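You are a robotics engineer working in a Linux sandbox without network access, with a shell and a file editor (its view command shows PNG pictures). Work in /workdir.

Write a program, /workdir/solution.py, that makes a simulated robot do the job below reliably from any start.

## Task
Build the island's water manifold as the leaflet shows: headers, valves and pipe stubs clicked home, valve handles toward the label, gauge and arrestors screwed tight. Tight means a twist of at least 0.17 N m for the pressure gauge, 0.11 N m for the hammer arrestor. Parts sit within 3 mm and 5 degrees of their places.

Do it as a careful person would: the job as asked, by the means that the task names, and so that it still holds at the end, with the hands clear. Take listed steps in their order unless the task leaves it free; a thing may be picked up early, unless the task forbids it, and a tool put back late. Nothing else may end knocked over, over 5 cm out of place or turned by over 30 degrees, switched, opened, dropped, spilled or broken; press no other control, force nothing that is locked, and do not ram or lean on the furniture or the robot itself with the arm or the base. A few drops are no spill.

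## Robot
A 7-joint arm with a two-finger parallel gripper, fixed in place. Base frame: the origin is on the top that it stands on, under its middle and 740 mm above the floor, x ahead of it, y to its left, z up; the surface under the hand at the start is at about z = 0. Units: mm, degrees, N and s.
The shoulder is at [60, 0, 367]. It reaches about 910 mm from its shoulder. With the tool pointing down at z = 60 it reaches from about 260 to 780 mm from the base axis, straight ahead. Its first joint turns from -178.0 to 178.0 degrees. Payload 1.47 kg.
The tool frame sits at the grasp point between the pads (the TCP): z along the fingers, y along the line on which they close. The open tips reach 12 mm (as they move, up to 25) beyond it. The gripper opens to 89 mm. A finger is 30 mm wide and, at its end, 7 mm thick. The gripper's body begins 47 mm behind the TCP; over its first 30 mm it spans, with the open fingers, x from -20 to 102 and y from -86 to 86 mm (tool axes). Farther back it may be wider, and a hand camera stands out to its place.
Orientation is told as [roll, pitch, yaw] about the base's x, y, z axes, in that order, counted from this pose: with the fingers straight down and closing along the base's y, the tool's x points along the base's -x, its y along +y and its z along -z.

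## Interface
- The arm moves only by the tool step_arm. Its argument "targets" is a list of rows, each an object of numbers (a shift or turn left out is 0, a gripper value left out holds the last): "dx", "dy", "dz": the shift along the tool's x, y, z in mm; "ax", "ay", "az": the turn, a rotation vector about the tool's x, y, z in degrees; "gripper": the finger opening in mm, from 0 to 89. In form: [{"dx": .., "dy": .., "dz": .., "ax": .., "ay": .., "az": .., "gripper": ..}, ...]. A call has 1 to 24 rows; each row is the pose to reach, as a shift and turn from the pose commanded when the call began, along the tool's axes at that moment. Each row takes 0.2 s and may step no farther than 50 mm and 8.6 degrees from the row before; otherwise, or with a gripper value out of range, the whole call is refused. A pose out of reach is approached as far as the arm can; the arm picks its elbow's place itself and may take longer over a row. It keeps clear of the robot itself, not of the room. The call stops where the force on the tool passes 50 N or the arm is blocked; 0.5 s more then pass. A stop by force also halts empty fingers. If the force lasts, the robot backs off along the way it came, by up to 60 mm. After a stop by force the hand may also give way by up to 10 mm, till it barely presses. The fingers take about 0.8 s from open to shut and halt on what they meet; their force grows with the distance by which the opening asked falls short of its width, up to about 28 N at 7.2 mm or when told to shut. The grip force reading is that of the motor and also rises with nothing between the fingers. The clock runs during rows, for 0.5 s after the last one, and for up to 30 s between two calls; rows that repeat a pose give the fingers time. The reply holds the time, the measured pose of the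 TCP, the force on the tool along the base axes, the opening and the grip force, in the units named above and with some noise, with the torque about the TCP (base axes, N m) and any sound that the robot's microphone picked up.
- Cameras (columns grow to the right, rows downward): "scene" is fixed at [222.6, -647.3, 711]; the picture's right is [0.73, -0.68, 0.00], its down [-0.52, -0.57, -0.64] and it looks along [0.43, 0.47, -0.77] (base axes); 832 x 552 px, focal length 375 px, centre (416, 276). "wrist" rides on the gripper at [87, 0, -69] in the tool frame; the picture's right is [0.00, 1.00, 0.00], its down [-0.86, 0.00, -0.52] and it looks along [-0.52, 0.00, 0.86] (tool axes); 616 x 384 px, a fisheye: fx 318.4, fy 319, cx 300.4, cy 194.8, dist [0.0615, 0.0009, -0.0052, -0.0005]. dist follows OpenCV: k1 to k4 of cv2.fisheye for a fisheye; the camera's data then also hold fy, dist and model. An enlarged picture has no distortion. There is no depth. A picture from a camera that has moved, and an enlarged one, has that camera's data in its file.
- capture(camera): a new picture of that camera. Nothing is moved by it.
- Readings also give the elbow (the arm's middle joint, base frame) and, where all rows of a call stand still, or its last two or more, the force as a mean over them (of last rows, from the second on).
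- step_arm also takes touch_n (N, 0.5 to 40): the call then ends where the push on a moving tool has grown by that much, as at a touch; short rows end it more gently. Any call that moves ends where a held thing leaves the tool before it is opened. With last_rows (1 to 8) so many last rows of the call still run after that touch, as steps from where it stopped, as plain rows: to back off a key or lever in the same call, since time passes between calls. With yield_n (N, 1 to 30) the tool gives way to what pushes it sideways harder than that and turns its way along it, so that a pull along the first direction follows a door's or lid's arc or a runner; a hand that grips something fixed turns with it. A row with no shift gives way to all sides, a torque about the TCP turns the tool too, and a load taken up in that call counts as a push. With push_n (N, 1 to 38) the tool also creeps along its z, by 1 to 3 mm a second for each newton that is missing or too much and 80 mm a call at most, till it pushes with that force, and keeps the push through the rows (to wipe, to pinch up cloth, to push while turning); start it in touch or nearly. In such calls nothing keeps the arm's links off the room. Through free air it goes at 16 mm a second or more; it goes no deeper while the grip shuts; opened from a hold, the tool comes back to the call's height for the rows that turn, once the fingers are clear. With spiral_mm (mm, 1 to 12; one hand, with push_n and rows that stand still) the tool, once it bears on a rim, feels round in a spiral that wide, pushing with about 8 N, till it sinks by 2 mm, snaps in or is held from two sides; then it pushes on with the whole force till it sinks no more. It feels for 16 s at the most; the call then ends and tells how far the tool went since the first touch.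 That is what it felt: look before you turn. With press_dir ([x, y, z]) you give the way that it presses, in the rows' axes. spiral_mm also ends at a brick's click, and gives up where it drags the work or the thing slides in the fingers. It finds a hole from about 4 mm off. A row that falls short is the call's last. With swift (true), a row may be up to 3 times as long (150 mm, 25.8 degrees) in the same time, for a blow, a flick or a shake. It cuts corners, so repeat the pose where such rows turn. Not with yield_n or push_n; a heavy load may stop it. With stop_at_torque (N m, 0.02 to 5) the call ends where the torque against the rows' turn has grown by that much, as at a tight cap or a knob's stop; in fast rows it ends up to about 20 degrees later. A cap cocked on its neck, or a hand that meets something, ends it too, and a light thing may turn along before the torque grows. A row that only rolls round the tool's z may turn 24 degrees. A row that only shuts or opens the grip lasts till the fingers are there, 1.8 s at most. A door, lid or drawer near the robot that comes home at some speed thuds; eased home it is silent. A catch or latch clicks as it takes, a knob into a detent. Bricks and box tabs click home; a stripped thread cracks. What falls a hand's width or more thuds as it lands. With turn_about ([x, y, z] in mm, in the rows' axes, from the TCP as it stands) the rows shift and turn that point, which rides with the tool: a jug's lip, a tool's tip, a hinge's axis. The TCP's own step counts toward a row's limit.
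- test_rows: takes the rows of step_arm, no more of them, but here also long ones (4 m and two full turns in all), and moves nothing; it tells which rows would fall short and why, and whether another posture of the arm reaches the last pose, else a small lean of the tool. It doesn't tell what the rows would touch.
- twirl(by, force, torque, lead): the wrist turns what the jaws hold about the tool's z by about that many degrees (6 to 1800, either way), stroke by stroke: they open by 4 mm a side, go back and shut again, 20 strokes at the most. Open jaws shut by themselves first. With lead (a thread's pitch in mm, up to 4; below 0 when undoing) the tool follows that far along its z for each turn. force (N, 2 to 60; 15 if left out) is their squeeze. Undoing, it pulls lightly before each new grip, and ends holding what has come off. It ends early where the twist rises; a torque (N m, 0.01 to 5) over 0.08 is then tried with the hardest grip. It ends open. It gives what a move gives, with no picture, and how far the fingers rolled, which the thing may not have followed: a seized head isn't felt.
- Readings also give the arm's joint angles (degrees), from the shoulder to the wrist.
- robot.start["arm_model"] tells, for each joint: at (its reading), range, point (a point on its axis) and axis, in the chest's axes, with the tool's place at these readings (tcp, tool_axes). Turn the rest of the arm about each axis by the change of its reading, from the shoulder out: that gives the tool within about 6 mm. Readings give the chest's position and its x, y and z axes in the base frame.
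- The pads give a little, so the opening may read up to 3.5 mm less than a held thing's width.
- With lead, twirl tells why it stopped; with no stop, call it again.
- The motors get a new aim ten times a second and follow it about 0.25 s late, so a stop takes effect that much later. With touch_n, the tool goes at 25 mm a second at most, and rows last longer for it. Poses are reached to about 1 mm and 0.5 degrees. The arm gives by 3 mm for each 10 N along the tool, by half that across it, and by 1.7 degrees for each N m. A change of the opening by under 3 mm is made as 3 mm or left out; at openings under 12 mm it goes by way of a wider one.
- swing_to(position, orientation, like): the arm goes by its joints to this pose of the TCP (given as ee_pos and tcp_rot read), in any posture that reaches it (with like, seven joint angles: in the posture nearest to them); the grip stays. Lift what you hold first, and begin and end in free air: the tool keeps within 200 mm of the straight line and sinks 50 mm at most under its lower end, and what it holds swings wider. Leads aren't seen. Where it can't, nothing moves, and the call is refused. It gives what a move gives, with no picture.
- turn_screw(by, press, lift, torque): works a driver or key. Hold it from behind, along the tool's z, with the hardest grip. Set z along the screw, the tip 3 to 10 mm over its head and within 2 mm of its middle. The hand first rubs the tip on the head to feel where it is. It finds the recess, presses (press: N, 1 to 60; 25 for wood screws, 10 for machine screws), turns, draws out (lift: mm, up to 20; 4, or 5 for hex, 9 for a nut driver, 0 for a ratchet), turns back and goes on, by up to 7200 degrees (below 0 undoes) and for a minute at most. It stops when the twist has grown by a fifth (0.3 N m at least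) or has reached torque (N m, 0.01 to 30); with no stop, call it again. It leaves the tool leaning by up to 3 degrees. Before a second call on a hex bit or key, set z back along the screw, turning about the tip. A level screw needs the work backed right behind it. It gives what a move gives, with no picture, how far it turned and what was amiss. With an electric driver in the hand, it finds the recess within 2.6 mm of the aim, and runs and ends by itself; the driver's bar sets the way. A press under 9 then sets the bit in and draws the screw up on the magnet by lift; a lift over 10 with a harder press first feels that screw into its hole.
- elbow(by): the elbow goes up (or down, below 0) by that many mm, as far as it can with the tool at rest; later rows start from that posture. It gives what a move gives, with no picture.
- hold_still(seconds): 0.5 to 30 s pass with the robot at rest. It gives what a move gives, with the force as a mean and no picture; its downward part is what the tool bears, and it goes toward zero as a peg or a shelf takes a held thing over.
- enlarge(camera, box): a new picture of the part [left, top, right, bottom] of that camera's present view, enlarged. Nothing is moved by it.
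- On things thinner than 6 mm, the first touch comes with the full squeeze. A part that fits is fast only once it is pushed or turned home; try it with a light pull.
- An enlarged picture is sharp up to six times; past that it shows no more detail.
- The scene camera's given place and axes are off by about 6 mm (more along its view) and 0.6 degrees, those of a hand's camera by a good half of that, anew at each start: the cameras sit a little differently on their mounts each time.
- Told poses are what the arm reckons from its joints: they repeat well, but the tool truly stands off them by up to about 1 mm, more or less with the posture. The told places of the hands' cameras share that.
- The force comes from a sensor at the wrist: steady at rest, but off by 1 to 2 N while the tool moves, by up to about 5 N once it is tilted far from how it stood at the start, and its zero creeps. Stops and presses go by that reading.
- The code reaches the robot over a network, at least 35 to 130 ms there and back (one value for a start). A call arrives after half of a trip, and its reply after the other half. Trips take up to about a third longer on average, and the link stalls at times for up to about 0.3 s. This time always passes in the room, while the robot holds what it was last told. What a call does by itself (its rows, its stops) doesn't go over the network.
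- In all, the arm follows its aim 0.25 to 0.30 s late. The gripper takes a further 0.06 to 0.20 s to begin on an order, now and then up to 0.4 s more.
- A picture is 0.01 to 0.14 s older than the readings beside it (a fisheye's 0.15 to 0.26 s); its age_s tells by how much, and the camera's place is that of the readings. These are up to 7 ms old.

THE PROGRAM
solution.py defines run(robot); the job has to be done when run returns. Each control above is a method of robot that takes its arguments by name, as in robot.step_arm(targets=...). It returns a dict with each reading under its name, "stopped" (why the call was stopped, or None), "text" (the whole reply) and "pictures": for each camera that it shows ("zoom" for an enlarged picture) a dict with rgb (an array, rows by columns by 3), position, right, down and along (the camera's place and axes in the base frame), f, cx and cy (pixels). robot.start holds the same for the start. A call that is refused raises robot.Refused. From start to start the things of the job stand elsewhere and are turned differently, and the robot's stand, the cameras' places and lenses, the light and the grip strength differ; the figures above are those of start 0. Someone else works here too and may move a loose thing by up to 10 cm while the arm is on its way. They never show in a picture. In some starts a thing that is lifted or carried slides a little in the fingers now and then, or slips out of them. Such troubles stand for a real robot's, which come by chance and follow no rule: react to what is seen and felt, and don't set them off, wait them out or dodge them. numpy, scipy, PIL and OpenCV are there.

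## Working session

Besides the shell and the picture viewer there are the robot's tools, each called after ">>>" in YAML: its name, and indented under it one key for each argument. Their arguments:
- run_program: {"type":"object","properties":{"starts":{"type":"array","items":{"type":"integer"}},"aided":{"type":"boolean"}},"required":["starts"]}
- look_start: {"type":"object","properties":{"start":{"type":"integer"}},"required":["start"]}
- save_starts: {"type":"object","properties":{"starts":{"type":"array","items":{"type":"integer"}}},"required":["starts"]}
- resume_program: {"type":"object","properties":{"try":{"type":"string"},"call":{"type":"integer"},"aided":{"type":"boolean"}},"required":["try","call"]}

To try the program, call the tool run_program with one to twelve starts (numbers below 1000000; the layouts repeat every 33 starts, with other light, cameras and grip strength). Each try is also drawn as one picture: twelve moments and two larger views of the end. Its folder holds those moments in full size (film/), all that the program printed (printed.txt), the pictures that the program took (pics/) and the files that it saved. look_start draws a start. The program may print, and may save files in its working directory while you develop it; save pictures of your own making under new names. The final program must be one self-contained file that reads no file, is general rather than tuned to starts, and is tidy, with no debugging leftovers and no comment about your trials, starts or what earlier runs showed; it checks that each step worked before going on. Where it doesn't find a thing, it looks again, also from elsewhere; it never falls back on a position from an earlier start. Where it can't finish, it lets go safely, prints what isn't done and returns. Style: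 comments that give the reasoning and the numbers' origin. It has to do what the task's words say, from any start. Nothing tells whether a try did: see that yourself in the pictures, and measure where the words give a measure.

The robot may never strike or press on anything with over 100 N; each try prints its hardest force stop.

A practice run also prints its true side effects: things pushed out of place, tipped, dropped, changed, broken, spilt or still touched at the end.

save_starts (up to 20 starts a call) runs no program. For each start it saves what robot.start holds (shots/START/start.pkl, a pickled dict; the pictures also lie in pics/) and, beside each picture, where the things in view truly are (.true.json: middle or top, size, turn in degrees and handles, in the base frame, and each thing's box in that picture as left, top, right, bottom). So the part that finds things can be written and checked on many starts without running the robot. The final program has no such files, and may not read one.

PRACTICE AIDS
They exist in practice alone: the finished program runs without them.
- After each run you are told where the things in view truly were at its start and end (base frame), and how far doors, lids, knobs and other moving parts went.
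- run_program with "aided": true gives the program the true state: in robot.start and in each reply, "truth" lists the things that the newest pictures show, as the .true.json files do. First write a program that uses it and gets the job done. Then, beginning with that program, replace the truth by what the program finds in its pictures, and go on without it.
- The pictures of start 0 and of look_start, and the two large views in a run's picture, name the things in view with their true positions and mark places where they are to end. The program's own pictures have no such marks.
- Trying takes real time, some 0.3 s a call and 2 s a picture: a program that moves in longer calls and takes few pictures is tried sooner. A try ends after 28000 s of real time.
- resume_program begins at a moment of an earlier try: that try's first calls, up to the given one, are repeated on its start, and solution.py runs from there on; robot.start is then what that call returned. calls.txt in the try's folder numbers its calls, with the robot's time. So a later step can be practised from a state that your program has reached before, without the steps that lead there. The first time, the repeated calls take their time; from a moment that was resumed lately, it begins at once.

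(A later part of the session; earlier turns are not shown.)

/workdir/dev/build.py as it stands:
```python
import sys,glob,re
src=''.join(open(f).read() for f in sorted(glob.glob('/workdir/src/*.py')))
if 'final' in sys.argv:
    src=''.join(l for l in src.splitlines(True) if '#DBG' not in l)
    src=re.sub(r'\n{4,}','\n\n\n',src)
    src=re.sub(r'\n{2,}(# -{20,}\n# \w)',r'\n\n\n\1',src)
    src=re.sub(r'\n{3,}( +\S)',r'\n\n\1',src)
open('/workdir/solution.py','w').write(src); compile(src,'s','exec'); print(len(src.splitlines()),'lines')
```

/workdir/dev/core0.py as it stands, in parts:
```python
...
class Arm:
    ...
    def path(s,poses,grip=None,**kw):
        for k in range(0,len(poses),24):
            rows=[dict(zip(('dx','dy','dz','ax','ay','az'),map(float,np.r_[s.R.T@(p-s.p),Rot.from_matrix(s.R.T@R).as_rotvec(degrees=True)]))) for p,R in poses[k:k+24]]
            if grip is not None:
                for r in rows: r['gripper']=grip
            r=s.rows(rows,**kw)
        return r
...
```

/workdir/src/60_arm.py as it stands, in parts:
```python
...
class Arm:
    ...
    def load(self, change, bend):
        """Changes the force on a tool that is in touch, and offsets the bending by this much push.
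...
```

```bash
cd /workdir && cut -c1-190 runs/056_start135312/log.txt | grep -v "insert\|sight \|measure\|spin\|lean\|candidate" | head -36
```

```text
stage 0.76
  pick blue stub [ 255.6 -674.8   47.9] alone d=[ 0.2 -0.2 -0. ] r=[ 0.  -0.  -0.2] both d=[ 0.1 -0.1 -0. ] r=[-0.1 -0.1  0.9]
  gripped 16.00 of 16 aim [ 0.3 -0.1  0. ] F [-1.4 -0.   0. ] tilt 0.08 open 22
found blue stub 1 of 1 [ 261. -359.   26.]
plan blue stub [ 261.1 -359.6   25.9] None t 1569.50
  layover None
SETBACK blue stub the hand can't get at the blue stub t 1569.50
plan blue stub [ 261.3 -359.5   25.9] None t 1582.80
  layover None
SETBACK blue stub the hand can't get at the blue stub t 1582.80
plan blue stub [ 261.3 -359.5   25.9] None t 1595.80
  layover (np.float64(6.9), array([  14.5, -538.8,    8. ]))
  pick blue stub [ 261.2 -359.3   25.8] alone d=[-0.2  0.3 -0. ] r=[  -1.5 -180.     0.1] both d=[-0.2  0.1 -0.1] r=[  -1.5 -180.    -0. ]
  gripped 16.00 of 16 aim [ 0.2  0.3 -0.3] F [-1.4 -0.1  0.6] tilt 55.00 open 22
  hold blue stub still 87.70 0.81 d=[-1.   0.7 -0.9] r=[0.1 1.1 0. ]
   ! 1644.20 step_arm {'touch_n': 4} {'stopped': 'stopped in row 11: the force on the tool changed by as much as was asked; the commanded po'}
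  set down blue stub [ -27.6 -539.2   28.7] short by -0.18 [-0.4  0.6  1.2]
plan blue stub [ 355.2 -682.    48. ] 0.89 t 1664.50
  pick blue stub [ 353.5 -683.5   47.9] alone d=[-1.7 -1.5 -0. ] r=[ 0.  -0.2 -2.6] both d=[-1.7 -1.5 -0.1] r=[-0.1 -0.1 -0.8]
  gripped 15.60 of 16 aim [-0.  -0.3 -0.1] F [-0.9  0.1  1.2] tilt 19.93 open 22
  hold blue stub still 89.15 0.96 d=[-1.   1.8  0.4] r=[ 1.3  1.5 -0. ]
   ! 1722.90 step_arm  {'heard': 'snap'}
  pushed d=[-0.1 -0.5  0.6] r=[-0.4 -0.2  0. ] [ 1.1 -0.7 17.2] 1
DONE blue stub t 1743.70 cpu 59.94
plan blue stub [  13.2 -538.1    8. ] 2.42 t 1748.00
  pick blue stub [  13.3 -540.1    8. ] alone d=[ 0.3 -2.1  0. ] r=[-180.     3.7    0. ] both d=[ 0.1 -2.  -0. ] r=[ 0.  -0.  -0.1]
  gripped 15.60 of 16 aim [ 0.1  0.  -0.3] F [-1.2  0.1  0.6] tilt 40.00 open 22
SETBACK blue stub the part slipped out of the fingers t 1776.40
   ! 1779.00 step_arm {'touch_n': 15} {'heard': 'thud'}
  touch d=[-0.6  0.2 -3.9] r=[-0.1  0.2 -0.1] [-0.1 -0.2  0.2] tilt 8.00 w 0.00
  pressed d=[-0.6  0.2 -3.9] r=[-0.1  0.2 -0.1] [-0.1 -0.2  0.2] 0
SETBACK blue stub the blue stub does not click home t 1811.70
  touch d=[-0.   0.3 -3.9] r=[-0.2  0.2 -0.1] [ 0.2 -0.   0. ] tilt 8.00 w 0.00
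  pressed d=[-0.   0.3 -3.9] r=[-0.2  0.2 -0.1] [ 0.2 -0.   0. ] 0
SETBACK blue stub the blue stub has not stayed in its seat t 1850.30
found blue stub 0 of 1
```

View /workdir/runs/056_start135312/film.png

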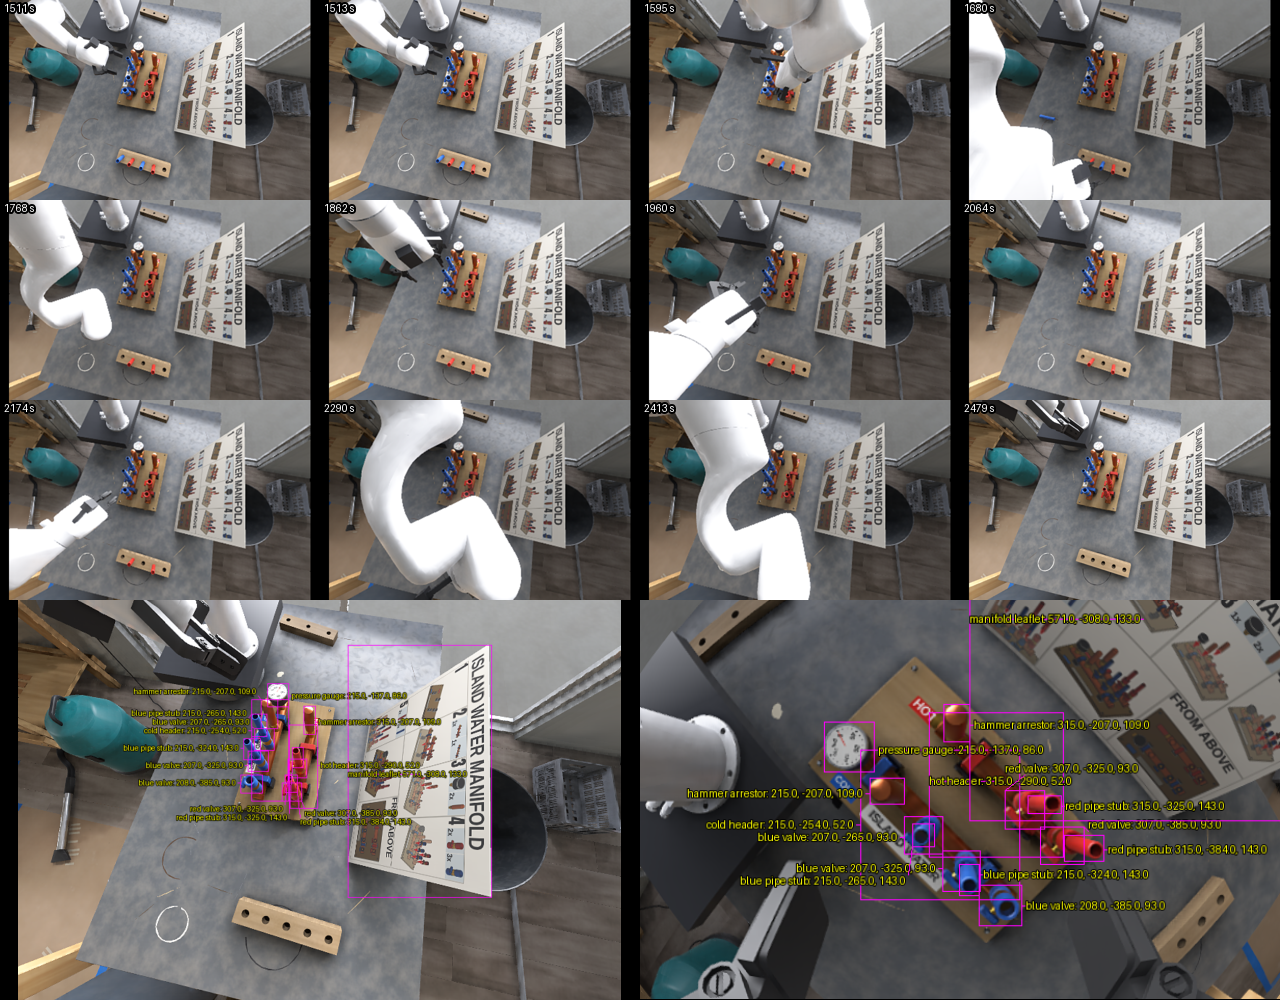

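```bash
cd /workdir && awk '$1>=1757 && $1<=1781' runs/056_start135312/trace.txt | cut -c1-260; grep -h -B0 "thud" runs/0[34]*/log.txt | wc -l;  grep -h "slipped" runs/0[34]*/log.txt | awk '{print $2,$3}' | sort | uniq -c
```

```text
1758.60 swing_to   [  26.6 -520.    90.4] e [ 0.2 -0.4  0.1] F [-1.3  0.5  0.8] M [ -8. -24.  -5.] w 49.50 q [-76  41  -8 102 -28  56  89] 
1760.20 swing_to   [  46.8 -538.3  100.8] e [-0.4  0.5 -0.2] F [-1.5  0.4  0.5] M [ -3. -24.  -3.] w 49.50 q [-64  42 -16 103 -36  52 130] 
1761.40 hold_still   [  47.  -538.6  101. ] e [-0.2  0.2  0. ] F [-1.3  0.5  0.5] M [ -4. -20.  -3.] w 49.50 q [-64  42 -16 103 -36  52 130] 
1762.90 step_arm 1  [  47.1 -538.6  100.9] e [-0.1  0.2 -0.1] F [-1.3  0.5  0.4] M [ -5. -21.  -3.] w 21.40 q [-64  42 -16 103 -36  52 130] 
1765.20 step_arm 8 {'touch_n': 6} [  47.3 -541.5   63.1] e [-0.1 -0.6  0.1] F [-1.6 -0.2  0.7] M [  4. -27.  -8.] w 21.40 q [-65  48 -15 101 -37  50 133] 
1768.40 step_arm 13 {'touch_n': 5} [  47.3 -540.9   30.7] e [-0.1 -0.  -0.3] F [-1.2  0.2  0.5] M [ -1. -22.  -5.] w 21.40 q [-65  52 -16  99 -36  48 134] 
1769.70 step_arm 1  [  47.4 -541.    30.9] e [ 0.  -0.1 -0.1] F [-1.2  0.1  0.6] M [ -3. -19.  -4.] w 15.60 q [-65  52 -16  99 -36  48 134] 
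1771.80 step_arm 7 {'touch_n': 20} [  47.5 -540.7   60.8] e [ 0.1  0.2 -0.2] F [-1.2 -0.1  0.4] M [  1. -20.  -7.] w 15.60 q [-64  48 -16 101 -36  50 133] 
1772.80 step_arm 2  [  47.1 -540.2  100.8] e [-0.3  0.7 -0.2] F [-1.6  0.   0.4] M [  0. -25.  -6.] w 15.60 q [-64  43 -17 103 -35  52 130] 
1774.90 swing_to   [  97.1 -518.   130.3] e [0.1 0.  0.1] F [-1.7 -0.2  0.4] M [  3. -26.  -8.] w 15.60 q [-57  38 -16 105 -35  58  96] 
1776.40 swing_to   [ 132.  -495.   151.6] e [-9.7 -5.9 -7.6] F [-1.5  0.1  1. ] M [ -1. -31.  -4.] w 0.00 q [-53  34 -16 108 -35  63  70] {'stopped': 'the held thing left the tool; the commanded pose is now the measured one', 'heard': 'thud'}
1779.00 step_arm 9 {'touch_n': 15} [ 157.7 -511.   190. ] e [ 0.2 -0.5  0.3] F [-1.5  0.1  0.8] M [  0. -27.  -5.] w 0.00 q [-51  34 -15 101 -33  69  67] {'heard': 'thud'}
1780.50 step_arm 1  [ 157.5 -510.9  189.8] e [-0.  -0.4  0.1] F [-1.6  0.   0.8] M [  0. -27.  -5.] w 19.90 q [-51  34 -15 101 -33  69  67] 
21
      3 arrestor the
      1 blue stub
      6 blue valve
      1 gauge the
      3 red header
      2 red stub
      7 red valve
```

```bash
cd /workdir && rm -f RESUME && python3 dev/build.py final && python3 dev/lint.py && awk 'length>120' solution.py | wc -l && grep -c "DBG\|pickle\|open(" solution.py; md5sum solution.py; cp solution.py dev/final_v2.py; python3 -c "print([s%33 for s in (50123,144477,288805,420011,655390,901234)])"
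```

```text
2662 lines
undefined set()
0
0
06bd4fa5b165c908da5559455e1bb9db  solution.py
[29, 3, 22, 20, 10, 4]
```

>>> run_program:
  starts: [50123,144477,288805,420011,655390,901234]

```text
start 50123: the program ran to its end; ended at 2106 s after 1308 calls; force stops 0; side effects: none; picture: runs/057_start50123/film.png
truly, at the start (base frame, mm): cold header middle [347.0, 145.0, 31.0], turned 5.0 degrees; hot header middle [273.0, 215.0, 31.0], turned 0.0 degrees; hammer arrestor middle [321.0, 267.0, 13.0], turned -83.0 degrees; hammer arrestor middle [373.0, 398.0, 13.0], turned -134.0 degrees; pressure gauge middle [273.0, 406.0, 26.0], turned -143.0 degrees; blue valve middle [492.0, -413.0, 13.0], turned -117.0 degrees; blue valve middle [293.0, -413.0, 13.0], turned 91.0 degrees; blue valve middle [418.0, -15.0, 13.0], turned -150.0 degrees; red valve middle [274.0, -653.0, 13.0], turned -180.0 degrees; red valve middle [86.0, -228.0, 13.0], turned 73.0 degrees; blue pipe stub middle [201.0, -530.0, 48.0], turned -91.0 degrees; blue pipe stub middle [301.0, -531.0, 48.0], turned -91.0 degrees; blue pipe stub middle [401.0, -532.0, 48.0], turned -91.0 degrees; red pipe stub middle [251.0, -531.0, 48.0], turned -91.0 degrees; red pipe stub middle [351.0, -532.0, 48.0], turned -91.0 degrees; manifold leaflet middle [574.0, -141.0, 133.0], turned -92.0 degrees
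truly, at the end (base frame, mm): cold header middle [215.0, -104.0, 52.0], turned -90.0 degrees; hot header middle [315.0, -140.0, 52.0], turned -90.0 degrees; hammer arrestor middle [215.0, -57.0, 109.0], turned 41.0 degrees; hammer arrestor middle [315.0, -57.0, 109.0], turned 30.0 degrees; pressure gauge middle [215.0, 13.0, 86.0], turned -113.0 degrees; blue valve middle [207.0, -235.0, 93.0], turned -91.0 degrees; blue valve middle [207.0, -115.0, 93.0], turned -92.0 degrees; blue valve middle [207.0, -175.0, 93.0], turned -88.0 degrees; red valve middle [308.0, -235.0, 93.0], turned -91.0 degrees; red valve middle [307.0, -175.0, 93.0], turned -89.0 degrees; blue pipe stub middle [215.0, -115.0, 143.0], turned 51.0 degrees; blue pipe stub middle [215.0, -235.0, 143.0], turned 131.0 degrees; blue pipe stub middle [215.0, -175.0, 143.0], turned 40.0 degrees; red pipe stub middle [316.0, -236.0, 143.0], turned 135.0 degrees; red pipe stub middle [315.0, -175.0, 143.0], turned 155.0 degrees; manifold leaflet middle [574.0, -141.0, 133.0], turned -92.0 degrees
The manifold is built.

start 144477: the program ran to its end; ended at 2915 s after 1737 calls; force stops 0; side effects: none; picture: runs/057_start144477/film.png
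truly, at the start (base frame, mm): cold header middle [292.0, 40.0, 31.0], turned -5.0 degrees; hot header middle [294.0, 130.0, 31.0], turned 7.0 degrees; hammer arrestor middle [451.0, 80.0, 12.0], turned -178.0 degrees; hammer arrestor middle [153.0, 270.0, 13.0], turned 147.0 degrees; pressure gauge middle [411.0, 277.0, 26.0], turned -61.0 degrees; blue valve middle [85.0, -573.0, 13.0], turned -40.0 degrees; blue valve middle [103.0, -473.0, 13.0], turned 141.0 degrees; blue valve middle [407.0, -719.0, 13.0], turned -94.0 degrees; red valve middle [493.0, -538.0, 13.0], turned 18.0 degrees; red valve middle [336.0, -460.0, 13.0], turned -152.0 degrees; blue pipe stub middle [220.0, -625.0, 48.0], turned -90.0 degrees; blue pipe stub middle [320.0, -625.0, 48.0], turned -90.0 degrees; blue pipe stub middle [420.0, -625.0, 48.0], turned -90.0 degrees; red pipe stub middle [270.0, -625.0, 48.0], turned -90.0 degrees; red pipe stub middle [370.0, -625.0, 48.0], turned -90.0 degrees
truly, at the end (base frame, mm): cold header middle [215.0, -204.0, 52.0], turned -90.0 degrees; hot header middle [315.0, -240.0, 52.0], turned -90.0 degrees; hammer arrestor middle [215.0, -157.0, 109.0], turned -14.0 degrees; hammer arrestor middle [315.0, -157.0, 109.0], turned -52.0 degrees; pressure gauge middle [214.0, -87.0, 86.0], turned -48.0 degrees; blue valve middle [207.0, -275.0, 93.0], turned -89.0 degrees; blue valve middle [207.0, -215.0, 93.0], turned -89.0 degrees; blue valve middle [208.0, -335.0, 93.0], turned -91.0 degrees; red valve middle [307.0, -335.0, 93.0], turned -90.0 degrees; red valve middle [307.0, -275.0, 93.0], turned -88.0 degrees; blue pipe stub middle [215.0, -215.0, 144.0], turned 48.0 degrees; blue pipe stub middle [215.0, -275.0, 143.0], turned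 161.0 degrees; blue pipe stub middle [215.0, -335.0, 143.0], turned 179.0 degrees; red pipe stub middle [315.0, -275.0, 143.0], turned 95.0 degrees; red pipe stub middle [315.0, -335.0, 143.0], turned 177.0 degrees; manifold leaflet middle [529.0, -237.0, 133.0], turned -96.0 degrees
The manifold is built.

start 288805: the program ran to its end; ended at 2193 s after 1390 calls; force stops 0; side effects: none; picture: runs/057_start288805/film.png
truly, at the start (base frame, mm): cold header middle [394.0, -184.0, 31.0], turned -90.0 degrees; hot header middle [574.0, 143.0, 20.0], turned 118.0 degrees; hammer arrestor middle [510.0, 76.0, 13.0], turned 92.0 degrees; hammer arrestor middle [220.0, 60.0, 13.0], turned 148.0 degrees; pressure gauge middle [389.0, 233.0, 26.0], turned -97.0 degrees; blue valve middle [209.0, -788.0, 13.0], turned -36.0 degrees; blue valve middle [374.0, -451.0, 13.0], turned 1.0 degrees; blue valve middle [232.0, -545.0, 13.0], turned -92.0 degrees; red valve middle [117.0, -503.0, 13.0], turned -133.0 degrees; red valve middle [355.0, -553.0, 13.0], turned 59.0 degrees; blue pipe stub middle [190.0, -665.0, 48.0], turned -89.0 degrees; blue pipe stub middle [290.0, -663.0, 48.0], turned -89.0 degrees; blue pipe stub middle [390.0, -662.0, 48.0], turned -89.0 degrees; red pipe stub middle [240.0, -664.0, 48.0], turned -89.0 degrees; red pipe stub middle [340.0, -663.0, 48.0], turned -89.0 degrees
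truly, at the end (base frame, mm): cold header middle [215.0, -254.0, 52.0], turned -90.0 degrees; hot header middle [315.0, -290.0, 52.0], turned -90.0 degrees; hammer arrestor middle [215.0, -207.0, 109.0], turned -88.0 degrees; hammer arrestor middle [315.0, -207.0, 109.0], turned 161.0 degrees; pressure gauge middle [215.0, -137.0, 86.0], turned -150.0 degrees; blue valve middle [207.0, -325.0, 93.0], turned -91.0 degrees; blue valve middle [207.0, -385.0, 93.0], turned -92.0 degrees; blue valve middle [207.0, -265.0, 93.0], turned -92.0 degrees; red valve middle [307.0, -385.0, 93.0], turned -91.0 degrees; red valve middle [307.0, -325.0, 93.0], turned -90.0 degrees; blue pipe stub middle [215.0, -265.0, 143.0], turned 153.0 degrees; blue pipe stub middle [215.0, -325.0, 143.0], turned 111.0 degrees; blue pipe stub middle [215.0, -385.0, 143.0], turned 115.0 degrees; red pipe stub middle [316.0, -326.0, 143.0], turned 152.0 degrees; red pipe stub middle [315.0, -385.0, 143.0], turned 163.0 degrees; manifold leaflet middle [560.0, -255.0, 133.0], turned -93.0 degrees
The manifold is built.

start 420011: the program ran to its end; ended at 2524 s after 1505 calls; force stops 1, the hardest at 50 N; side effects: none; picture: runs/057_start420011/film.png
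truly, at the start (base frame, mm): cold header middle [450.0, 31.0, 31.0], turned -179.0 degrees; hot header middle [466.0, 130.0, 20.0], turned -178.0 degrees; hammer arrestor middle [489.0, 189.0, 13.0], turned -51.0 degrees; hammer arrestor middle [310.0, 182.0, 13.0], turned 169.0 degrees; pressure gauge middle [379.0, 286.0, 26.0], turned 172.0 degrees; blue valve middle [246.0, -477.0, 13.0], turned 177.0 degrees; blue valve middle [392.0, -377.0, 13.0], turned 60.0 degrees; blue valve middle [117.0, -650.0, 13.0], turned -51.0 degrees; red valve middle [373.0, -727.0, 13.0], turned -117.0 degrees; red valve middle [475.0, -491.0, 13.0], turned -87.0 degrees; blue pipe stub middle [309.0, -626.0, 48.0], turned -86.0 degrees; blue pipe stub middle [409.0, -619.0, 48.0], turned -86.0 degrees; blue pipe stub middle [509.0, -613.0, 48.0], turned -86.0 degrees; red pipe stub middle [359.0, -623.0, 48.0], turned -86.0 degrees; red pipe stub middle [459.0, -616.0, 48.0], turned -86.0 degrees; manifold leaflet middle [574.0, -220.0, 133.0], turned -90.0 degrees
truly, at the end (base frame, mm): cold header middle [215.0, -204.0, 52.0], turned -90.0 degrees; hot header middle [315.0, -240.0, 52.0], turned -90.0 degrees; hammer arrestor middle [215.0, -157.0, 109.0], turned -160.0 degrees; hammer arrestor middle [315.0, -157.0, 109.0], turned 36.0 degrees; pressure gauge middle [215.0, -87.0, 86.0], turned 160.0 degrees; blue valve middle [207.0, -215.0, 93.0], turned -90.0 degrees; blue valve middle [207.0, -335.0, 93.0], turned -90.0 degrees; blue valve middle [207.0, -275.0, 93.0], turned -89.0 degrees; red valve middle [307.0, -275.0, 93.0], turned -91.0 degrees; red valve middle [307.0, -335.0, 93.0], turned -90.0 degrees; blue pipe stub middle [215.0, -335.0, 143.0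], turned -58.0 degrees; blue pipe stub middle [215.0, -275.0, 143.0], turned 141.0 degrees; blue pipe stub middle [215.0, -215.0, 143.0], turned 88.0 degrees; red pipe stub middle [315.0, -335.0, 143.0], turned 147.0 degrees; red pipe stub middle [315.0, -275.0, 143.0], turned 108.0 degrees; manifold leaflet middle [574.0, -220.0, 133.0], turned -90.0 degrees
truly, parts that move: battery charger battery release key turns from 0 (shut) to 12 (open) degrees: -0 at the start, -0 to -0 on the way, -0 at the end
The manifold is built.

start 655390: the program ran to its end; ended at 1994 s after 1224 calls; force stops 0; side effects: none; picture: runs/057_start655390/film.png
truly, at the start (base frame, mm): cold header middle [302.0, 179.0, 31.0], turned -4.0 degrees; hot header middle [546.0, 292.0, 20.0], turned 102.0 degrees; hammer arrestor middle [431.0, 82.0, 12.0], turned 143.0 degrees; hammer arrestor middle [379.0, 265.0, 13.0], turned -109.0 degrees; pressure gauge middle [333.0, 448.0, 26.0], turned -106.0 degrees; blue valve middle [270.0, -277.0, 13.0], turned 71.0 degrees; blue valve middle [128.0, -246.0, 13.0], turned -88.0 degrees; blue valve middle [211.0, -577.0, 13.0], turned 145.0 degrees; red valve middle [409.0, -212.0, 13.0], turned -162.0 degrees; red valve middle [535.0, -544.0, 13.0], turned 160.0 degrees; blue pipe stub middle [245.0, -454.0, 48.0], turned -93.0 degrees; blue pipe stub middle [345.0, -459.0, 48.0], turned -93.0 degrees; blue pipe stub middle [445.0, -464.0, 48.0], turned -93.0 degrees; red pipe stub middle [295.0, -456.0, 48.0], turned -93.0 degrees; red pipe stub middle [395.0, -461.0, 48.0], turned -93.0 degrees; manifold leaflet middle [574.0, -70.0, 133.0], turned -90.0 degrees
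truly, at the end (base frame, mm): cold header middle [215.0, -54.0, 52.0], turned -90.0 degrees; hot header middle [315.0, -90.0, 52.0], turned -90.0 degrees; hammer arrestor middle [315.0, -7.0, 109.0], turned -29.0 degrees; hammer arrestor middle [215.0, -7.0, 109.0], turned 21.0 degrees; pressure gauge middle [215.0, 63.0, 86.0], turned -68.0 degrees; blue valve middle [207.0, -185.0, 93.0], turned -89.0 degrees; blue valve middle [207.0, -125.0, 93.0], turned -89.0 degrees; blue valve middle [207.0, -65.0, 93.0], turned -90.0 degrees; red valve middle [307.0, -125.0, 93.0], turned -90.0 degrees; red valve middle [307.0, -185.0, 93.0], turned -92.0 degrees; blue pipe stub middle [215.0, -185.0, 143.0], turned -154.0 degrees; blue pipe stub middle [215.0, -125.0, 143.0], turned -21.0 degrees; blue pipe stub middle [215.0, -65.0, 143.0], turned -169.0 degrees; red pipe stub middle [315.0, -185.0, 143.0], turned -11.0 degrees; red pipe stub middle [315.0, -124.0, 143.0], turned -172.0 degrees; manifold leaflet middle [574.0, -70.0, 133.0], turned -90.0 degrees
The manifold is built.

start 901234: the program ran to its end; ended at 2167 s after 1272 calls; force stops 0; side effects: none; picture: runs/057_start901234/film.png
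truly, at the start (base frame, mm): cold header middle [389.0, 77.0, 31.0], turned -1.0 degrees; hot header middle [222.0, 165.0, 31.0], turned 5.0 degrees; hammer arrestor middle [264.0, 342.0, 13.0], turned -61.0 degrees; hammer arrestor middle [487.0, 171.0, 13.0], turned -98.0 degrees; pressure gauge middle [331.0, 328.0, 26.0], turned 63.0 degrees; blue valve middle [391.0, -506.0, 13.0], turned -82.0 degrees; blue valve middle [333.0, -376.0, 13.0], turned -149.0 degrees; blue valve middle [616.0, -478.0, 13.0], turned 151.0 degrees; red valve middle [422.0, -323.0, 13.0], turned -75.0 degrees; red valve middle [527.0, -565.0, 13.0], turned 101.0 degrees; blue pipe stub middle [114.0, -624.0, 48.0], turned -78.0 degrees; blue pipe stub middle [212.0, -604.0, 48.0], turned -78.0 degrees; blue pipe stub middle [310.0, -584.0, 48.0], turned -78.0 degrees; red pipe stub middle [163.0, -614.0, 48.0], turned -78.0 degrees; red pipe stub middle [261.0, -594.0, 48.0], turned -78.0 degrees; pipe holder middle [212.0, -604.0, 15.0], turned -78.0 degrees
truly, at the end (base frame, mm): cold header middle [215.0, -154.0, 52.0], turned -90.0 degrees; hot header middle [315.0, -190.0, 52.0], turned -90.0 degrees; hammer arrestor middle [215.0, -107.0, 109.0], turned -64.0 degrees; hammer arrestor middle [315.0, -107.0, 109.0], turned -17.0 degrees; pressure gauge middle [215.0, -37.0, 86.0], turned -28.0 degrees; blue valve middle [207.0, -225.0, 93.0], turned -89.0 degrees; blue valve middle [207.0, -165.0, 93.0], turned -89.0 degrees; blue valve middle [207.0, -285.0, 93.0], turned -89.0 degrees; red valve middle [307.0, -285.0, 93.0], turned -92.0 degrees; red valve middle [307.0, -225.0, 93.0], turned -90.0 degrees; blue pipe stub middle [215.0, -285.0, 143.0], turned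 -179.0 degrees; blue pipe stub middle [215.0, -225.0, 143.0], turned 77.0 degrees; blue pipe stub middle [215.0, -165.0, 143.0], turned 90.0 degrees; red pipe stub middle [315.0, -285.0, 143.0], turned 62.0 degrees; red pipe stub middle [315.0, -225.0, 143.0], turned -167.0 degrees; manifold leaflet middle [574.0, -170.0, 133.0], turned -90.0 degrees
The manifold is built.
```

```bash
cd /workdir && md5sum solution.py dev/final_v2.py && ls RESUME 2>/dev/null; ls -d runs/05[7-9]* ; python3 -c "print([s%33 for s in (61207,188846,347119,569302,777781,958424)])"
```

```text
06bd4fa5b165c908da5559455e1bb9db  solution.py
06bd4fa5b165c908da5559455e1bb9db  dev/final_v2.py
runs/057_start144477
runs/057_start288805
runs/057_start420011
runs/057_start50123
runs/057_start655390
runs/057_start901234
[25, 20, 25, 19, 4, 5]
```

>>> run_program:
  starts: [61207,188846,347119,569302,777781,958424]

```text
start 61207: the program ran to its end; ended at 2282 s after 1391 calls; force stops 0; side effects: none; picture: runs/058_start61207/film.png
truly, at the start (base frame, mm): cold header middle [264.0, 251.0, 31.0], turned 2.0 degrees; hot header middle [511.0, 337.0, 20.0], turned 178.0 degrees; hammer arrestor middle [242.0, 436.0, 13.0], turned 32.0 degrees; hammer arrestor middle [168.0, 516.0, 13.0], turned 9.0 degrees; pressure gauge middle [417.0, 541.0, 26.0], turned 61.0 degrees; blue valve middle [583.0, -205.0, 13.0], turned -104.0 degrees; blue valve middle [172.0, -243.0, 13.0], turned -47.0 degrees; blue valve middle [400.0, -3.0, 13.0], turned -174.0 degrees; red valve middle [513.0, -414.0, 13.0], turned 132.0 degrees; red valve middle [364.0, -480.0, 13.0], turned 44.0 degrees; blue pipe stub middle [225.0, -346.0, 48.0], turned -97.0 degrees; blue pipe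 stub middle [324.0, -359.0, 48.0], turned -97.0 degrees; blue pipe stub middle [423.0, -372.0, 48.0], turned -97.0 degrees; red pipe stub middle [275.0, -352.0, 48.0], turned -97.0 degrees; red pipe stub middle [374.0, -365.0, 48.0], turned -97.0 degrees; manifold leaflet middle [557.0, 57.0, 133.0], turned -84.0 degrees
truly, at the end (base frame, mm): cold header middle [215.0, 46.0, 52.0], turned -90.0 degrees; hot header middle [315.0, 10.0, 52.0], turned -90.0 degrees; hammer arrestor middle [315.0, 93.0, 109.0], turned -51.0 degrees; hammer arrestor middle [215.0, 93.0, 109.0], turned 35.0 degrees; pressure gauge middle [215.0, 163.0, 86.0], turned -153.0 degrees; blue valve middle [207.0, 35.0, 93.0], turned -90.0 degrees; blue valve middle [207.0, -25.0, 93.0], turned -88.0 degrees; blue valve middle [207.0, -85.0, 93.0], turned -88.0 degrees; red valve middle [307.0, -25.0, 93.0], turned -90.0 degrees; red valve middle [307.0, -85.0, 93.0], turned -91.0 degrees; blue pipe stub middle [215.0, -85.0, 143.0], turned -16.0 degrees; blue pipe stub middle [215.0, -25.0, 143.0], turned 2.0 degrees; blue pipe stub middle [215.0, 35.0, 143.0], turned -112.0 degrees; red pipe stub middle [316.0, -25.0, 143.0], turned -98.0 degrees; red pipe stub middle [315.0, -85.0, 143.0], turned 20.0 degrees; manifold leaflet middle [557.0, 57.0, 133.0], turned -84.0 degrees
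The manifold is built.

start 188846: the program ran to its end; ended at 2530 s after 1541 calls; force stops 0; side effects: none; picture: runs/058_start188846/film.png
truly, at the start (base frame, mm): cold header middle [450.0, 31.0, 31.0], turned -179.0 degrees; hot header middle [466.0, 130.0, 20.0], turned -178.0 degrees; hammer arrestor middle [489.0, 189.0, 13.0], turned -51.0 degrees; hammer arrestor middle [310.0, 182.0, 13.0], turned 169.0 degrees; pressure gauge middle [379.0, 286.0, 26.0], turned 172.0 degrees; blue valve middle [246.0, -477.0, 13.0], turned 177.0 degrees; blue valve middle [392.0, -377.0, 13.0], turned 60.0 degrees; blue valve middle [117.0, -650.0, 13.0], turned -51.0 degrees; red valve middle [373.0, -727.0, 13.0], turned -117.0 degrees; red valve middle [475.0, -491.0, 13.0], turned -87.0 degrees; blue pipe stub middle [309.0, -626.0, 48.0], turned -86.0 degrees; blue pipe stub middle [409.0, -619.0, 48.0], turned -86.0 degrees; blue pipe stub middle [509.0, -613.0, 48.0], turned -86.0 degrees; red pipe stub middle [359.0, -623.0, 48.0], turned -86.0 degrees; red pipe stub middle [459.0, -616.0, 48.0], turned -86.0 degrees; manifold leaflet middle [574.0, -220.0, 133.0], turned -90.0 degrees
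truly, at the end (base frame, mm): cold header middle [215.0, -204.0, 52.0], turned -90.0 degrees; hot header middle [315.0, -240.0, 52.0], turned -90.0 degrees; hammer arrestor middle [215.0, -157.0, 109.0], turned 70.0 degrees; hammer arrestor middle [315.0, -157.0, 109.0], turned -122.0 degrees; pressure gauge middle [215.0, -87.0, 86.0], turned 162.0 degrees; blue valve middle [207.0, -215.0, 93.0], turned -89.0 degrees; blue valve middle [207.0, -335.0, 93.0], turned -90.0 degrees; blue valve middle [207.0, -275.0, 93.0], turned -90.0 degrees; red valve middle [307.0, -335.0, 93.0], turned -90.0 degrees; red valve middle [307.0, -275.0, 93.0], turned -89.0 degrees; blue pipe stub middle [215.0, -274.0, 143.0], turned 55.0 degrees; blue pipe stub middle [215.0, -335.0, 143.0], turned 71.0 degrees; blue pipe stub middle [214.0, -215.0, 143.0], turned 92.0 degrees; red pipe stub middle [315.0, -335.0, 143.0], turned 65.0 degrees; red pipe stub middle [315.0, -275.0, 143.0], turned 119.0 degrees
The manifold is built.

start 347119: the program ran to its end; ended at 1971 s after 1258 calls; force stops 0; side effects: none; picture: runs/058_start347119/film.png
truly, at the start (base frame, mm): cold header middle [264.0, 251.0, 31.0], turned 2.0 degrees; hot header middle [511.0, 337.0, 20.0], turned 178.0 degrees; hammer arrestor middle [242.0, 436.0, 13.0], turned 32.0 degrees; hammer arrestor middle [168.0, 516.0, 13.0], turned 9.0 degrees; pressure gauge middle [417.0, 541.0, 26.0], turned 61.0 degrees; blue valve middle [583.0, -206.0, 13.0], turned -104.0 degrees; blue valve middle [172.0, -243.0, 13.0], turned -47.0 degrees; blue valve middle [400.0, -3.0, 13.0], turned -174.0 degrees; red valve middle [513.0, -414.0, 13.0], turned 132.0 degrees; red valve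 middle [364.0, -480.0, 13.0], turned 44.0 degrees; blue pipe stub middle [225.0, -346.0, 48.0], turned -97.0 degrees; blue pipe stub middle [324.0, -359.0, 48.0], turned -97.0 degrees; blue pipe stub middle [423.0, -372.0, 48.0], turned -97.0 degrees; red pipe stub middle [274.0, -353.0, 48.0], turned -97.0 degrees; red pipe stub middle [374.0, -365.0, 48.0], turned -97.0 degrees; manifold leaflet middle [557.0, 57.0, 133.0], turned -84.0 degrees
truly, at the end (base frame, mm): cold header middle [215.0, 46.0, 52.0], turned -90.0 degrees; hot header middle [315.0, 10.0, 52.0], turned -90.0 degrees; hammer arrestor middle [315.0, 93.0, 109.0], turned -43.0 degrees; hammer arrestor middle [215.0, 93.0, 109.0], turned 14.0 degrees; pressure gauge middle [215.0, 163.0, 86.0], turned -172.0 degrees; blue valve middle [207.0, 35.0, 93.0], turned -88.0 degrees; blue valve middle [207.0, -85.0, 93.0], turned -89.0 degrees; blue valve middle [207.0, -25.0, 93.0], turned -90.0 degrees; red valve middle [307.0, -25.0, 93.0], turned -90.0 degrees; red valve middle [307.0, -85.0, 93.0], turned -91.0 degrees; blue pipe stub middle [215.0, -85.0, 143.0], turned -19.0 degrees; blue pipe stub middle [215.0, -25.0, 143.0], turned 16.0 degrees; blue pipe stub middle [215.0, 35.0, 143.0], turned -110.0 degrees; red pipe stub middle [315.0, -25.0, 143.0], turned -13.0 degrees; red pipe stub middle [315.0, -85.0, 143.0], turned -120.0 degrees; manifold leaflet middle [557.0, 57.0, 133.0], turned -84.0 degrees
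The manifold is built.

start 569302: the program ran to its end; ended at 2131 s after 1297 calls; force stops 0; side effects: none; picture: runs/058_start569302/film.png
truly, at the start (base frame, mm): cold header middle [266.0, 120.0, 31.0], turned 1.0 degrees; hot header middle [239.0, 204.0, 31.0], turned 1.0 degrees; hammer arrestor middle [403.0, 179.0, 12.0], turned 56.0 degrees; hammer arrestor middle [369.0, 320.0, 12.0], turned 94.0 degrees; pressure gauge middle [166.0, 293.0, 26.0], turned -40.0 degrees; blue valve middle [151.0, -468.0, 13.0], turned 79.0 degrees; blue valve middle [277.0, -640.0, 13.0], turned -16.0 degrees; blue valve middle [-16.0, -449.0, 13.0], turned 10.0 degrees; red valve middle [285.0, -365.0, 13.0], turned -132.0 degrees; red valve middle [372.0, -456.0, 13.0], turned 83.0 degrees; blue pipe stub middle [216.0, -567.0, 48.0], turned -88.0 degrees; blue pipe stub middle [316.0, -563.0, 48.0], turned -88.0 degrees; blue pipe stub middle [416.0, -560.0, 48.0], turned -88.0 degrees; red pipe stub middle [266.0, -565.0, 48.0], turned -88.0 degrees; red pipe stub middle [366.0, -561.0, 48.0], turned -88.0 degrees; pipe holder middle [316.0, -563.0, 15.0], turned -88.0 degrees
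truly, at the end (base frame, mm): cold header middle [215.0, -154.0, 52.0], turned -90.0 degrees; hot header middle [315.0, -190.0, 52.0], turned -90.0 degrees; hammer arrestor middle [215.0, -107.0, 109.0], turned 20.0 degrees; hammer arrestor middle [315.0, -107.0, 109.0], turned 145.0 degrees; pressure gauge middle [215.0, -37.0, 86.0], turned -170.0 degrees; blue valve middle [207.0, -165.0, 93.0], turned -90.0 degrees; blue valve middle [207.0, -285.0, 93.0], turned -90.0 degrees; blue valve middle [207.0, -225.0, 93.0], turned -89.0 degrees; red valve middle [307.0, -225.0, 93.0], turned -90.0 degrees; red valve middle [307.0, -285.0, 93.0], turned -89.0 degrees; blue pipe stub middle [216.0, -225.0, 143.0], turned 20.0 degrees; blue pipe stub middle [215.0, -285.0, 143.0], turned -4.0 degrees; blue pipe stub middle [215.0, -165.0, 143.0], turned 122.0 degrees; red pipe stub middle [315.0, -225.0, 143.0], turned 163.0 degrees; red pipe stub middle [315.0, -285.0, 143.0], turned -164.0 degrees; manifold leaflet middle [508.0, -161.0, 133.0], turned -95.0 degrees
The manifold is built.

start 777781: the program ran to its end; ended at 1970 s after 1254 calls; force stops 0; side effects: none; picture: runs/058_start777781/film.png
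truly, at the start (base frame, mm): cold header middle [389.0, 77.0, 31.0], turned -1.0 degrees; hot header middle [222.0, 165.0, 31.0], turned 5.0 degrees; hammer arrestor middle [264.0, 342.0, 13.0], turned -61.0 degrees; hammer arrestor middle [487.0, 171.0, 13.0], turned -98.0 degrees; pressure gauge middle [331.0, 328.0, 26.0], turned 63.0 degrees; blue valve middle [391.0, -506.0, 13.0], turned -82.0 degrees; blue valve middle [333.0, -376.0, 13.0], turned -149.0 degrees; blue valve middle [616.0, -479.0, 13.0], turned 151.0 degrees; red valve middle [422.0, -323.0, 13.0], turned -75.0 degrees; red valve middle [526.0, -565.0, 13.0], turned 101.0 degrees; blue pipe stub middle [114.0, -624.0, 48.0], turned -78.0 degrees; blue pipe stub middle [212.0, -604.0, 48.0], turned -78.0 degrees; blue pipe stub middle [310.0, -584.0, 48.0], turned -78.0 degrees; red pipe stub middle [163.0, -614.0, 48.0], turned -78.0 degrees; red pipe stub middle [261.0, -594.0, 48.0], turned -78.0 degrees; pipe holder middle [212.0, -604.0, 15.0], turned -78.0 degrees
truly, at the end (base frame, mm): cold header middle [215.0, -154.0, 52.0], turned -90.0 degrees; hot header middle [315.0, -190.0, 52.0], turned -90.0 degrees; hammer arrestor middle [315.0, -107.0, 109.0], turned -28.0 degrees; hammer arrestor middle [215.0, -107.0, 109.0], turned -30.0 degrees; pressure gauge middle [215.0, -37.0, 86.0], turned -90.0 degrees; blue valve middle [207.0, -225.0, 93.0], turned -90.0 degrees; blue valve middle [207.0, -165.0, 93.0], turned -89.0 degrees; blue valve middle [207.0, -285.0, 93.0], turned -91.0 degrees; red valve middle [307.0, -285.0, 93.0], turned -90.0 degrees; red valve middle [307.0, -225.0, 93.0], turned -89.0 degrees; blue pipe stub middle [215.0, -285.0, 143.0], turned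 180.0 degrees; blue pipe stub middle [215.0, -165.0, 143.0], turned 162.0 degrees; blue pipe stub middle [215.0, -225.0, 143.0], turned 126.0 degrees; red pipe stub middle [315.0, -285.0, 143.0], turned 120.0 degrees; red pipe stub middle [315.0, -225.0, 143.0], turned 163.0 degrees; manifold leaflet middle [574.0, -170.0, 133.0], turned -90.0 degrees
The manifold is built.

start 958424: the program ran to its end; ended at 1885 s after 1203 calls; force stops 0; side effects: none; picture: runs/058_start958424/film.png
truly, at the start (base frame, mm): cold header middle [372.0, 212.0, 31.0], turned 2.0 degrees; hot header middle [232.0, 285.0, 31.0], turned 2.0 degrees; hammer arrestor middle [468.0, 389.0, 13.0], turned -144.0 degrees; hammer arrestor middle [242.0, 144.0, 12.0], turned 80.0 degrees; pressure gauge middle [196.0, 452.0, 26.0], turned -16.0 degrees; blue valve middle [100.0, -476.0, 13.0], turned -53.0 degrees; blue valve middle [116.0, -285.0, 13.0], turned -100.0 degrees; blue valve middle [409.0, 48.0, 13.0], turned -127.0 degrees; red valve middle [261.0, -554.0, 13.0], turned 26.0 degrees; red valve middle [400.0, -80.0, 13.0], turned -71.0 degrees; blue pipe stub middle [313.0, -423.0, 48.0], turned -56.0 degrees; blue pipe stub middle [396.0, -367.0, 48.0], turned -56.0 degrees; blue pipe stub middle [479.0, -310.0, 48.0], turned -56.0 degrees; red pipe stub middle [355.0, -395.0, 48.0], turned -56.0 degrees; red pipe stub middle [437.0, -338.0, 48.0], turned -56.0 degrees; manifold leaflet middle [578.0, -43.0, 133.0], turned -90.0 degrees
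truly, at the end (base frame, mm): cold header middle [215.0, -54.0, 52.0], turned -90.0 degrees; hot header middle [315.0, -90.0, 52.0], turned -90.0 degrees; hammer arrestor middle [215.0, -7.0, 109.0], turned -13.0 degrees; hammer arrestor middle [315.0, -7.0, 109.0], turned 34.0 degrees; pressure gauge middle [215.0, 63.0, 86.0], turned -1.0 degrees; blue valve middle [207.0, -125.0, 93.0], turned -90.0 degrees; blue valve middle [207.0, -65.0, 93.0], turned -89.0 degrees; blue valve middle [207.0, -185.0, 93.0], turned -90.0 degrees; red valve middle [307.0, -125.0, 93.0], turned -90.0 degrees; red valve middle [307.0, -185.0, 93.0], turned -90.0 degrees; blue pipe stub middle [214.0, -124.0, 143.0], turned 33.0 degrees; blue pipe stub middle [215.0, -185.0, 143.0], turned 39.0 degrees; blue pipe stub middle [215.0, -65.0, 143.0], turned 9.0 degrees; red pipe stub middle [315.0, -183.0, 143.0], turned -6.0 degrees; red pipe stub middle [315.0, -125.0, 143.0], turned 44.0 degrees; manifold leaflet middle [578.0, -43.0, 133.0], turned -90.0 degrees
The manifold is built.
```

```bash
cd /workdir && cat > /tmp/ev.py <<'EOF'
import glob,json,re,os,sys
for d in sorted(glob.glob('runs/05[078]_*')+glob.glob('runs/043_*')):
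    calls=[l.split() for l in open(d+'/calls.txt')]
    pics=sorted(f for f in glob.glob(d+'/pics/*.json') if 'true' not in f and not os.path.basename(f).startswith('000'))
    idx=[i for i,c in enumerate(calls) if c[3] in('capture','enlarge')]
    out=[];last=-99
    assert len(idx)==len(pics),(d,len(idx),len(pics))
    for k,(i,f) in enumerate(zip(idx,pics)):
        j=json.load(open(f)); t=float(calls[i][1])
        if calls[i][3]=='capture' and t>130 and i<len(calls)-3 and j['position'][2]>300:
            if t-last>40: out.append((t,os.path.basename(f)[:3],''.join({'step_arm':'s','swing_to':'w','hold_still':'h','capture':'C','enlarge':'E'}.get(c[3],'?') for c in calls[max(0,i-26):i+1])))
            last=t
    log=[l.strip()[8:] for l in open(d+'/log.txt') if 'SETBACK' in l] if os.path.exists(d+'/log.txt') else ''
    print(d[5:],log)
    for o in out: print('    ',*o)
EOF
python3 /tmp/ev.py | cut -c1-260
```

```text
043_start165007 []
     280.4 102 hEsssssswwwwwwshEssssswwshC
     358.6 109 hssssssssssssswwshEwwhEwwhC
     539.5 114 hssssshssssshsssssssswwwshC
     1301.0 173 wwwsshsssssssssswwwshEwwwhC
     1597.9 367 sssswwsshsssswwwshEwwhEwwhC
043_start256649 ['arrestor the fingers did not close on the arrestor t 557.20']
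     1313.8 252 wwwhEsssssswwwshEssssswwshC
     1668.9 625 hsssssssssssswwwwshEwhEwwhC
043_start33001 ['red valve the part slipped out of the fingers t 1202.40']
     1211.5 133 hEwwwhCswwwwwwhEssssssswshC
043_start396009 []
     236.5 100 wwwwsshssssssssswshEwwhEwhC
     1886.3 532 hsssssssssssswwwwshEwhEwwhC
043_start660010 []
     1060.2 128 ssssssssssssssssssswshEwwhC
     1205.0 133 wwhCswhEsssssswshEssssswshC
     1278.2 173 sssssssssssssssswwwwwshEwhC
     1708.5 703 ssssssssssswwwwshEwhEwhEwhC
043_start77391 ['blue valve the part slipped out of the fingers t 807.30', 'blue valve the part slipped out of the fingers t 904.50']
     619.0 116 sshssssshssssshsssssswwwshC
     825.9 121 wwshCswwwwhEssssssswshCwwhC
     1586.4 452 ssssssssssswwwwwshEwwhEwwhC
050_start135312 []
     1343.5 171 hCswwhEsssssswwshEssssswshC
     1434.9 246 ssssssssssssswwwwshEwhEwwhC
057_start144477 
     318.4 113 hEwwhEwhCwhCwwwhCwhCwhCwwhC
     406.2 129 CwhCwwhCwhCwwwhEwhEwhEwwwhC
     471.5 138 CwhCwwwhEwwhEwhEwwwhCwhCwhC
     526.7 145 whCwwhEwwhEwwwhEwwwhCwhCwhC
     579.0 151 whCwwhEwwwhEwwwwwhEwwwhCwhC
     757.5 166 wwhCswwwhEswwwshEwwhEwhEwhC
     1403.3 210 shssssshssssshsssssswwwwshC
     1565.2 241 ssshssssshssssshsssssswwshC
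     1893.3 315 wsshsssssssssssswwshEwwwwhC
     1955.4 332 whEsssssswwwwwshEssssswwshC
     2009.0 344 EsssssswwwwwwwwshEssssswshC
     2102.5 377 ssssssssssssswwwwshEwhEwwhC
     2158.5 387 hEsssssswwwwwwwshEssssswshC
     2261.2 419 sssssssssswwwwwwshEwwwhEwhC
057_start288805 
     169.8 101 sssssssssssssswwwshEwhEwwhC
     1047.5 136 wwwsshssssssssssswwwshEwwhC
     1306.7 145 wwwhEsssssswwwwshEssssswshC
     1679.0 468 ssssssssssssssswwshEwhEwwhC
     1801.5 529 sshssssssssssswwwshEwhEwwhC
057_start420011 
     786.1 123 ssshssssshsssssssssswwwwshC
     877.0 127 sssssswwwwwwshEsssssswwwshC
     1082.5 138 shssssshssssshssssssswwwshC
     1651.6 162 swwwwwwssssssswwwwwwwshEwhC
     1895.8 387 shssssssssssswwwwshEwhEwwhC
     2006.0 505 hEhEEsssswwwshEsssssswwwshC
057_start50123 
     188.2 101 hsssssssssssssssswshEwhEwhC
     682.8 117 shssssshssssshssssssswwwshC
     1405.3 137 swwwhEsssssswwshEssssswwshC
     1932.0 752 hsssssssssssswwwwwshEwhEwhC
057_start655390 
     268.0 102 hEsssssswwwwwwwshEssssswshC
     351.2 108 ssssssssssssssswshEwwwhEwhC
     967.5 123 ssssssssssssssswwwwwshEwwhC
     1050.8 126 ssssssssssssssssssswshEwwhC
     1161.6 156 shsssssssssswwwwwshEwhEwwhC
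     1737.4 705 ssssssssssswwwwshEwhEwhEwhC
057_start901234 
     557.9 115 shssssshssssshsssssswwwwshC
     747.7 122 hssssshssssshsssssssswwwshC
     1204.4 158 ssssssssssssssswwwwwshEwwhC
     1313.6 214 swwsshsssssssswwwwshEwhEwhC
     1709.2 623 ssssssssssssswwwwshEwhEwwhC
058_start188846 
     244.4 102 hEssswwwwshEwwwwhEwwwhEwwhC
     379.5 112 whEwwhCswwwhEsssssswwswwshC
     1279.5 151 wwwhEsssssswwwwshEssssswshC
     1432.5 158 swwshCswwwwwwwhEssssssswshC
     1648.1 235 swwwwwshEswwssssssswshEwwhC
     2021.7 579 hEEshsssssssssswwshEwhEwwhC
     2181.8 697 wwwwwwshEwhEwwwwwwwwhEwwwhC
058_start347119 
     999.4 127 ssssssssssssssswwwwwshEwwhC
058_start569302 
     197.6 101 ssssssssssssswwwwshEwwhEwhC
     331.9 106 wwwsshssssssssswshEwwhEwwhC
     526.0 114 shssssshssssshssssssswwwshC
     698.7 121 ssssshssssshsssssssswwwwshC
     747.1 121 wwwshCswwwsshsssssssswwwshC
058_start61207 
     237.1 104 hEwhEwwhCswwwwwhEswwshCwwhC
     1074.2 134 ssssssssssssssswwwwwshEwwhC
     1230.1 140 ssssssswwwwshEwhEwwwwwwwwhC
     1386.0 145 ssssswsswwshEwwhEwhEwhCwwhC
058_start777781 
     777.7 120 shssssshssssshssssssswwwshC
     1050.8 147 sssssssssssswwwwwshEwwwwwhC
     1162.7 204 shsssssssssssswwwwshEwhEwhC
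     1544.8 633 sssssssssssswwwwwshEwhEwwhC
     1786.7 767 ssssssssssswwwwwwwshEwhEwhC
058_start958424 
     488.0 110 sssshssssshsssssssssswwwshC
     832.5 118 hssssshssssshssssssswwwwshC
     1250.2 222 wwsshssssssssswwwwwshEwwwhC
```

```bash
cd /workdir && python3 - <<'EOF'
from PIL import Image, ImageDraw
import glob
ds=sorted(glob.glob('runs/05[78]_*'))
W,H=400,330
M=Image.new('RGB',(4*W,3*H))
for k,d in enumerate(ds):
    f=sorted(glob.glob(d+'/pics/*_wrist.png'))[-1]
    im=Image.open(f).convert('RGB').crop((150,70,450,318)).resize((W,H),Image.LANCZOS)
    ImageDraw.Draw(im).text((4,4),d[14:],fill=(255,255,0)); M.paste(im,((k%4)*W,(k//4)*H))
M.save('/tmp/ends.png')
EOF
```

```text
(no output)
```

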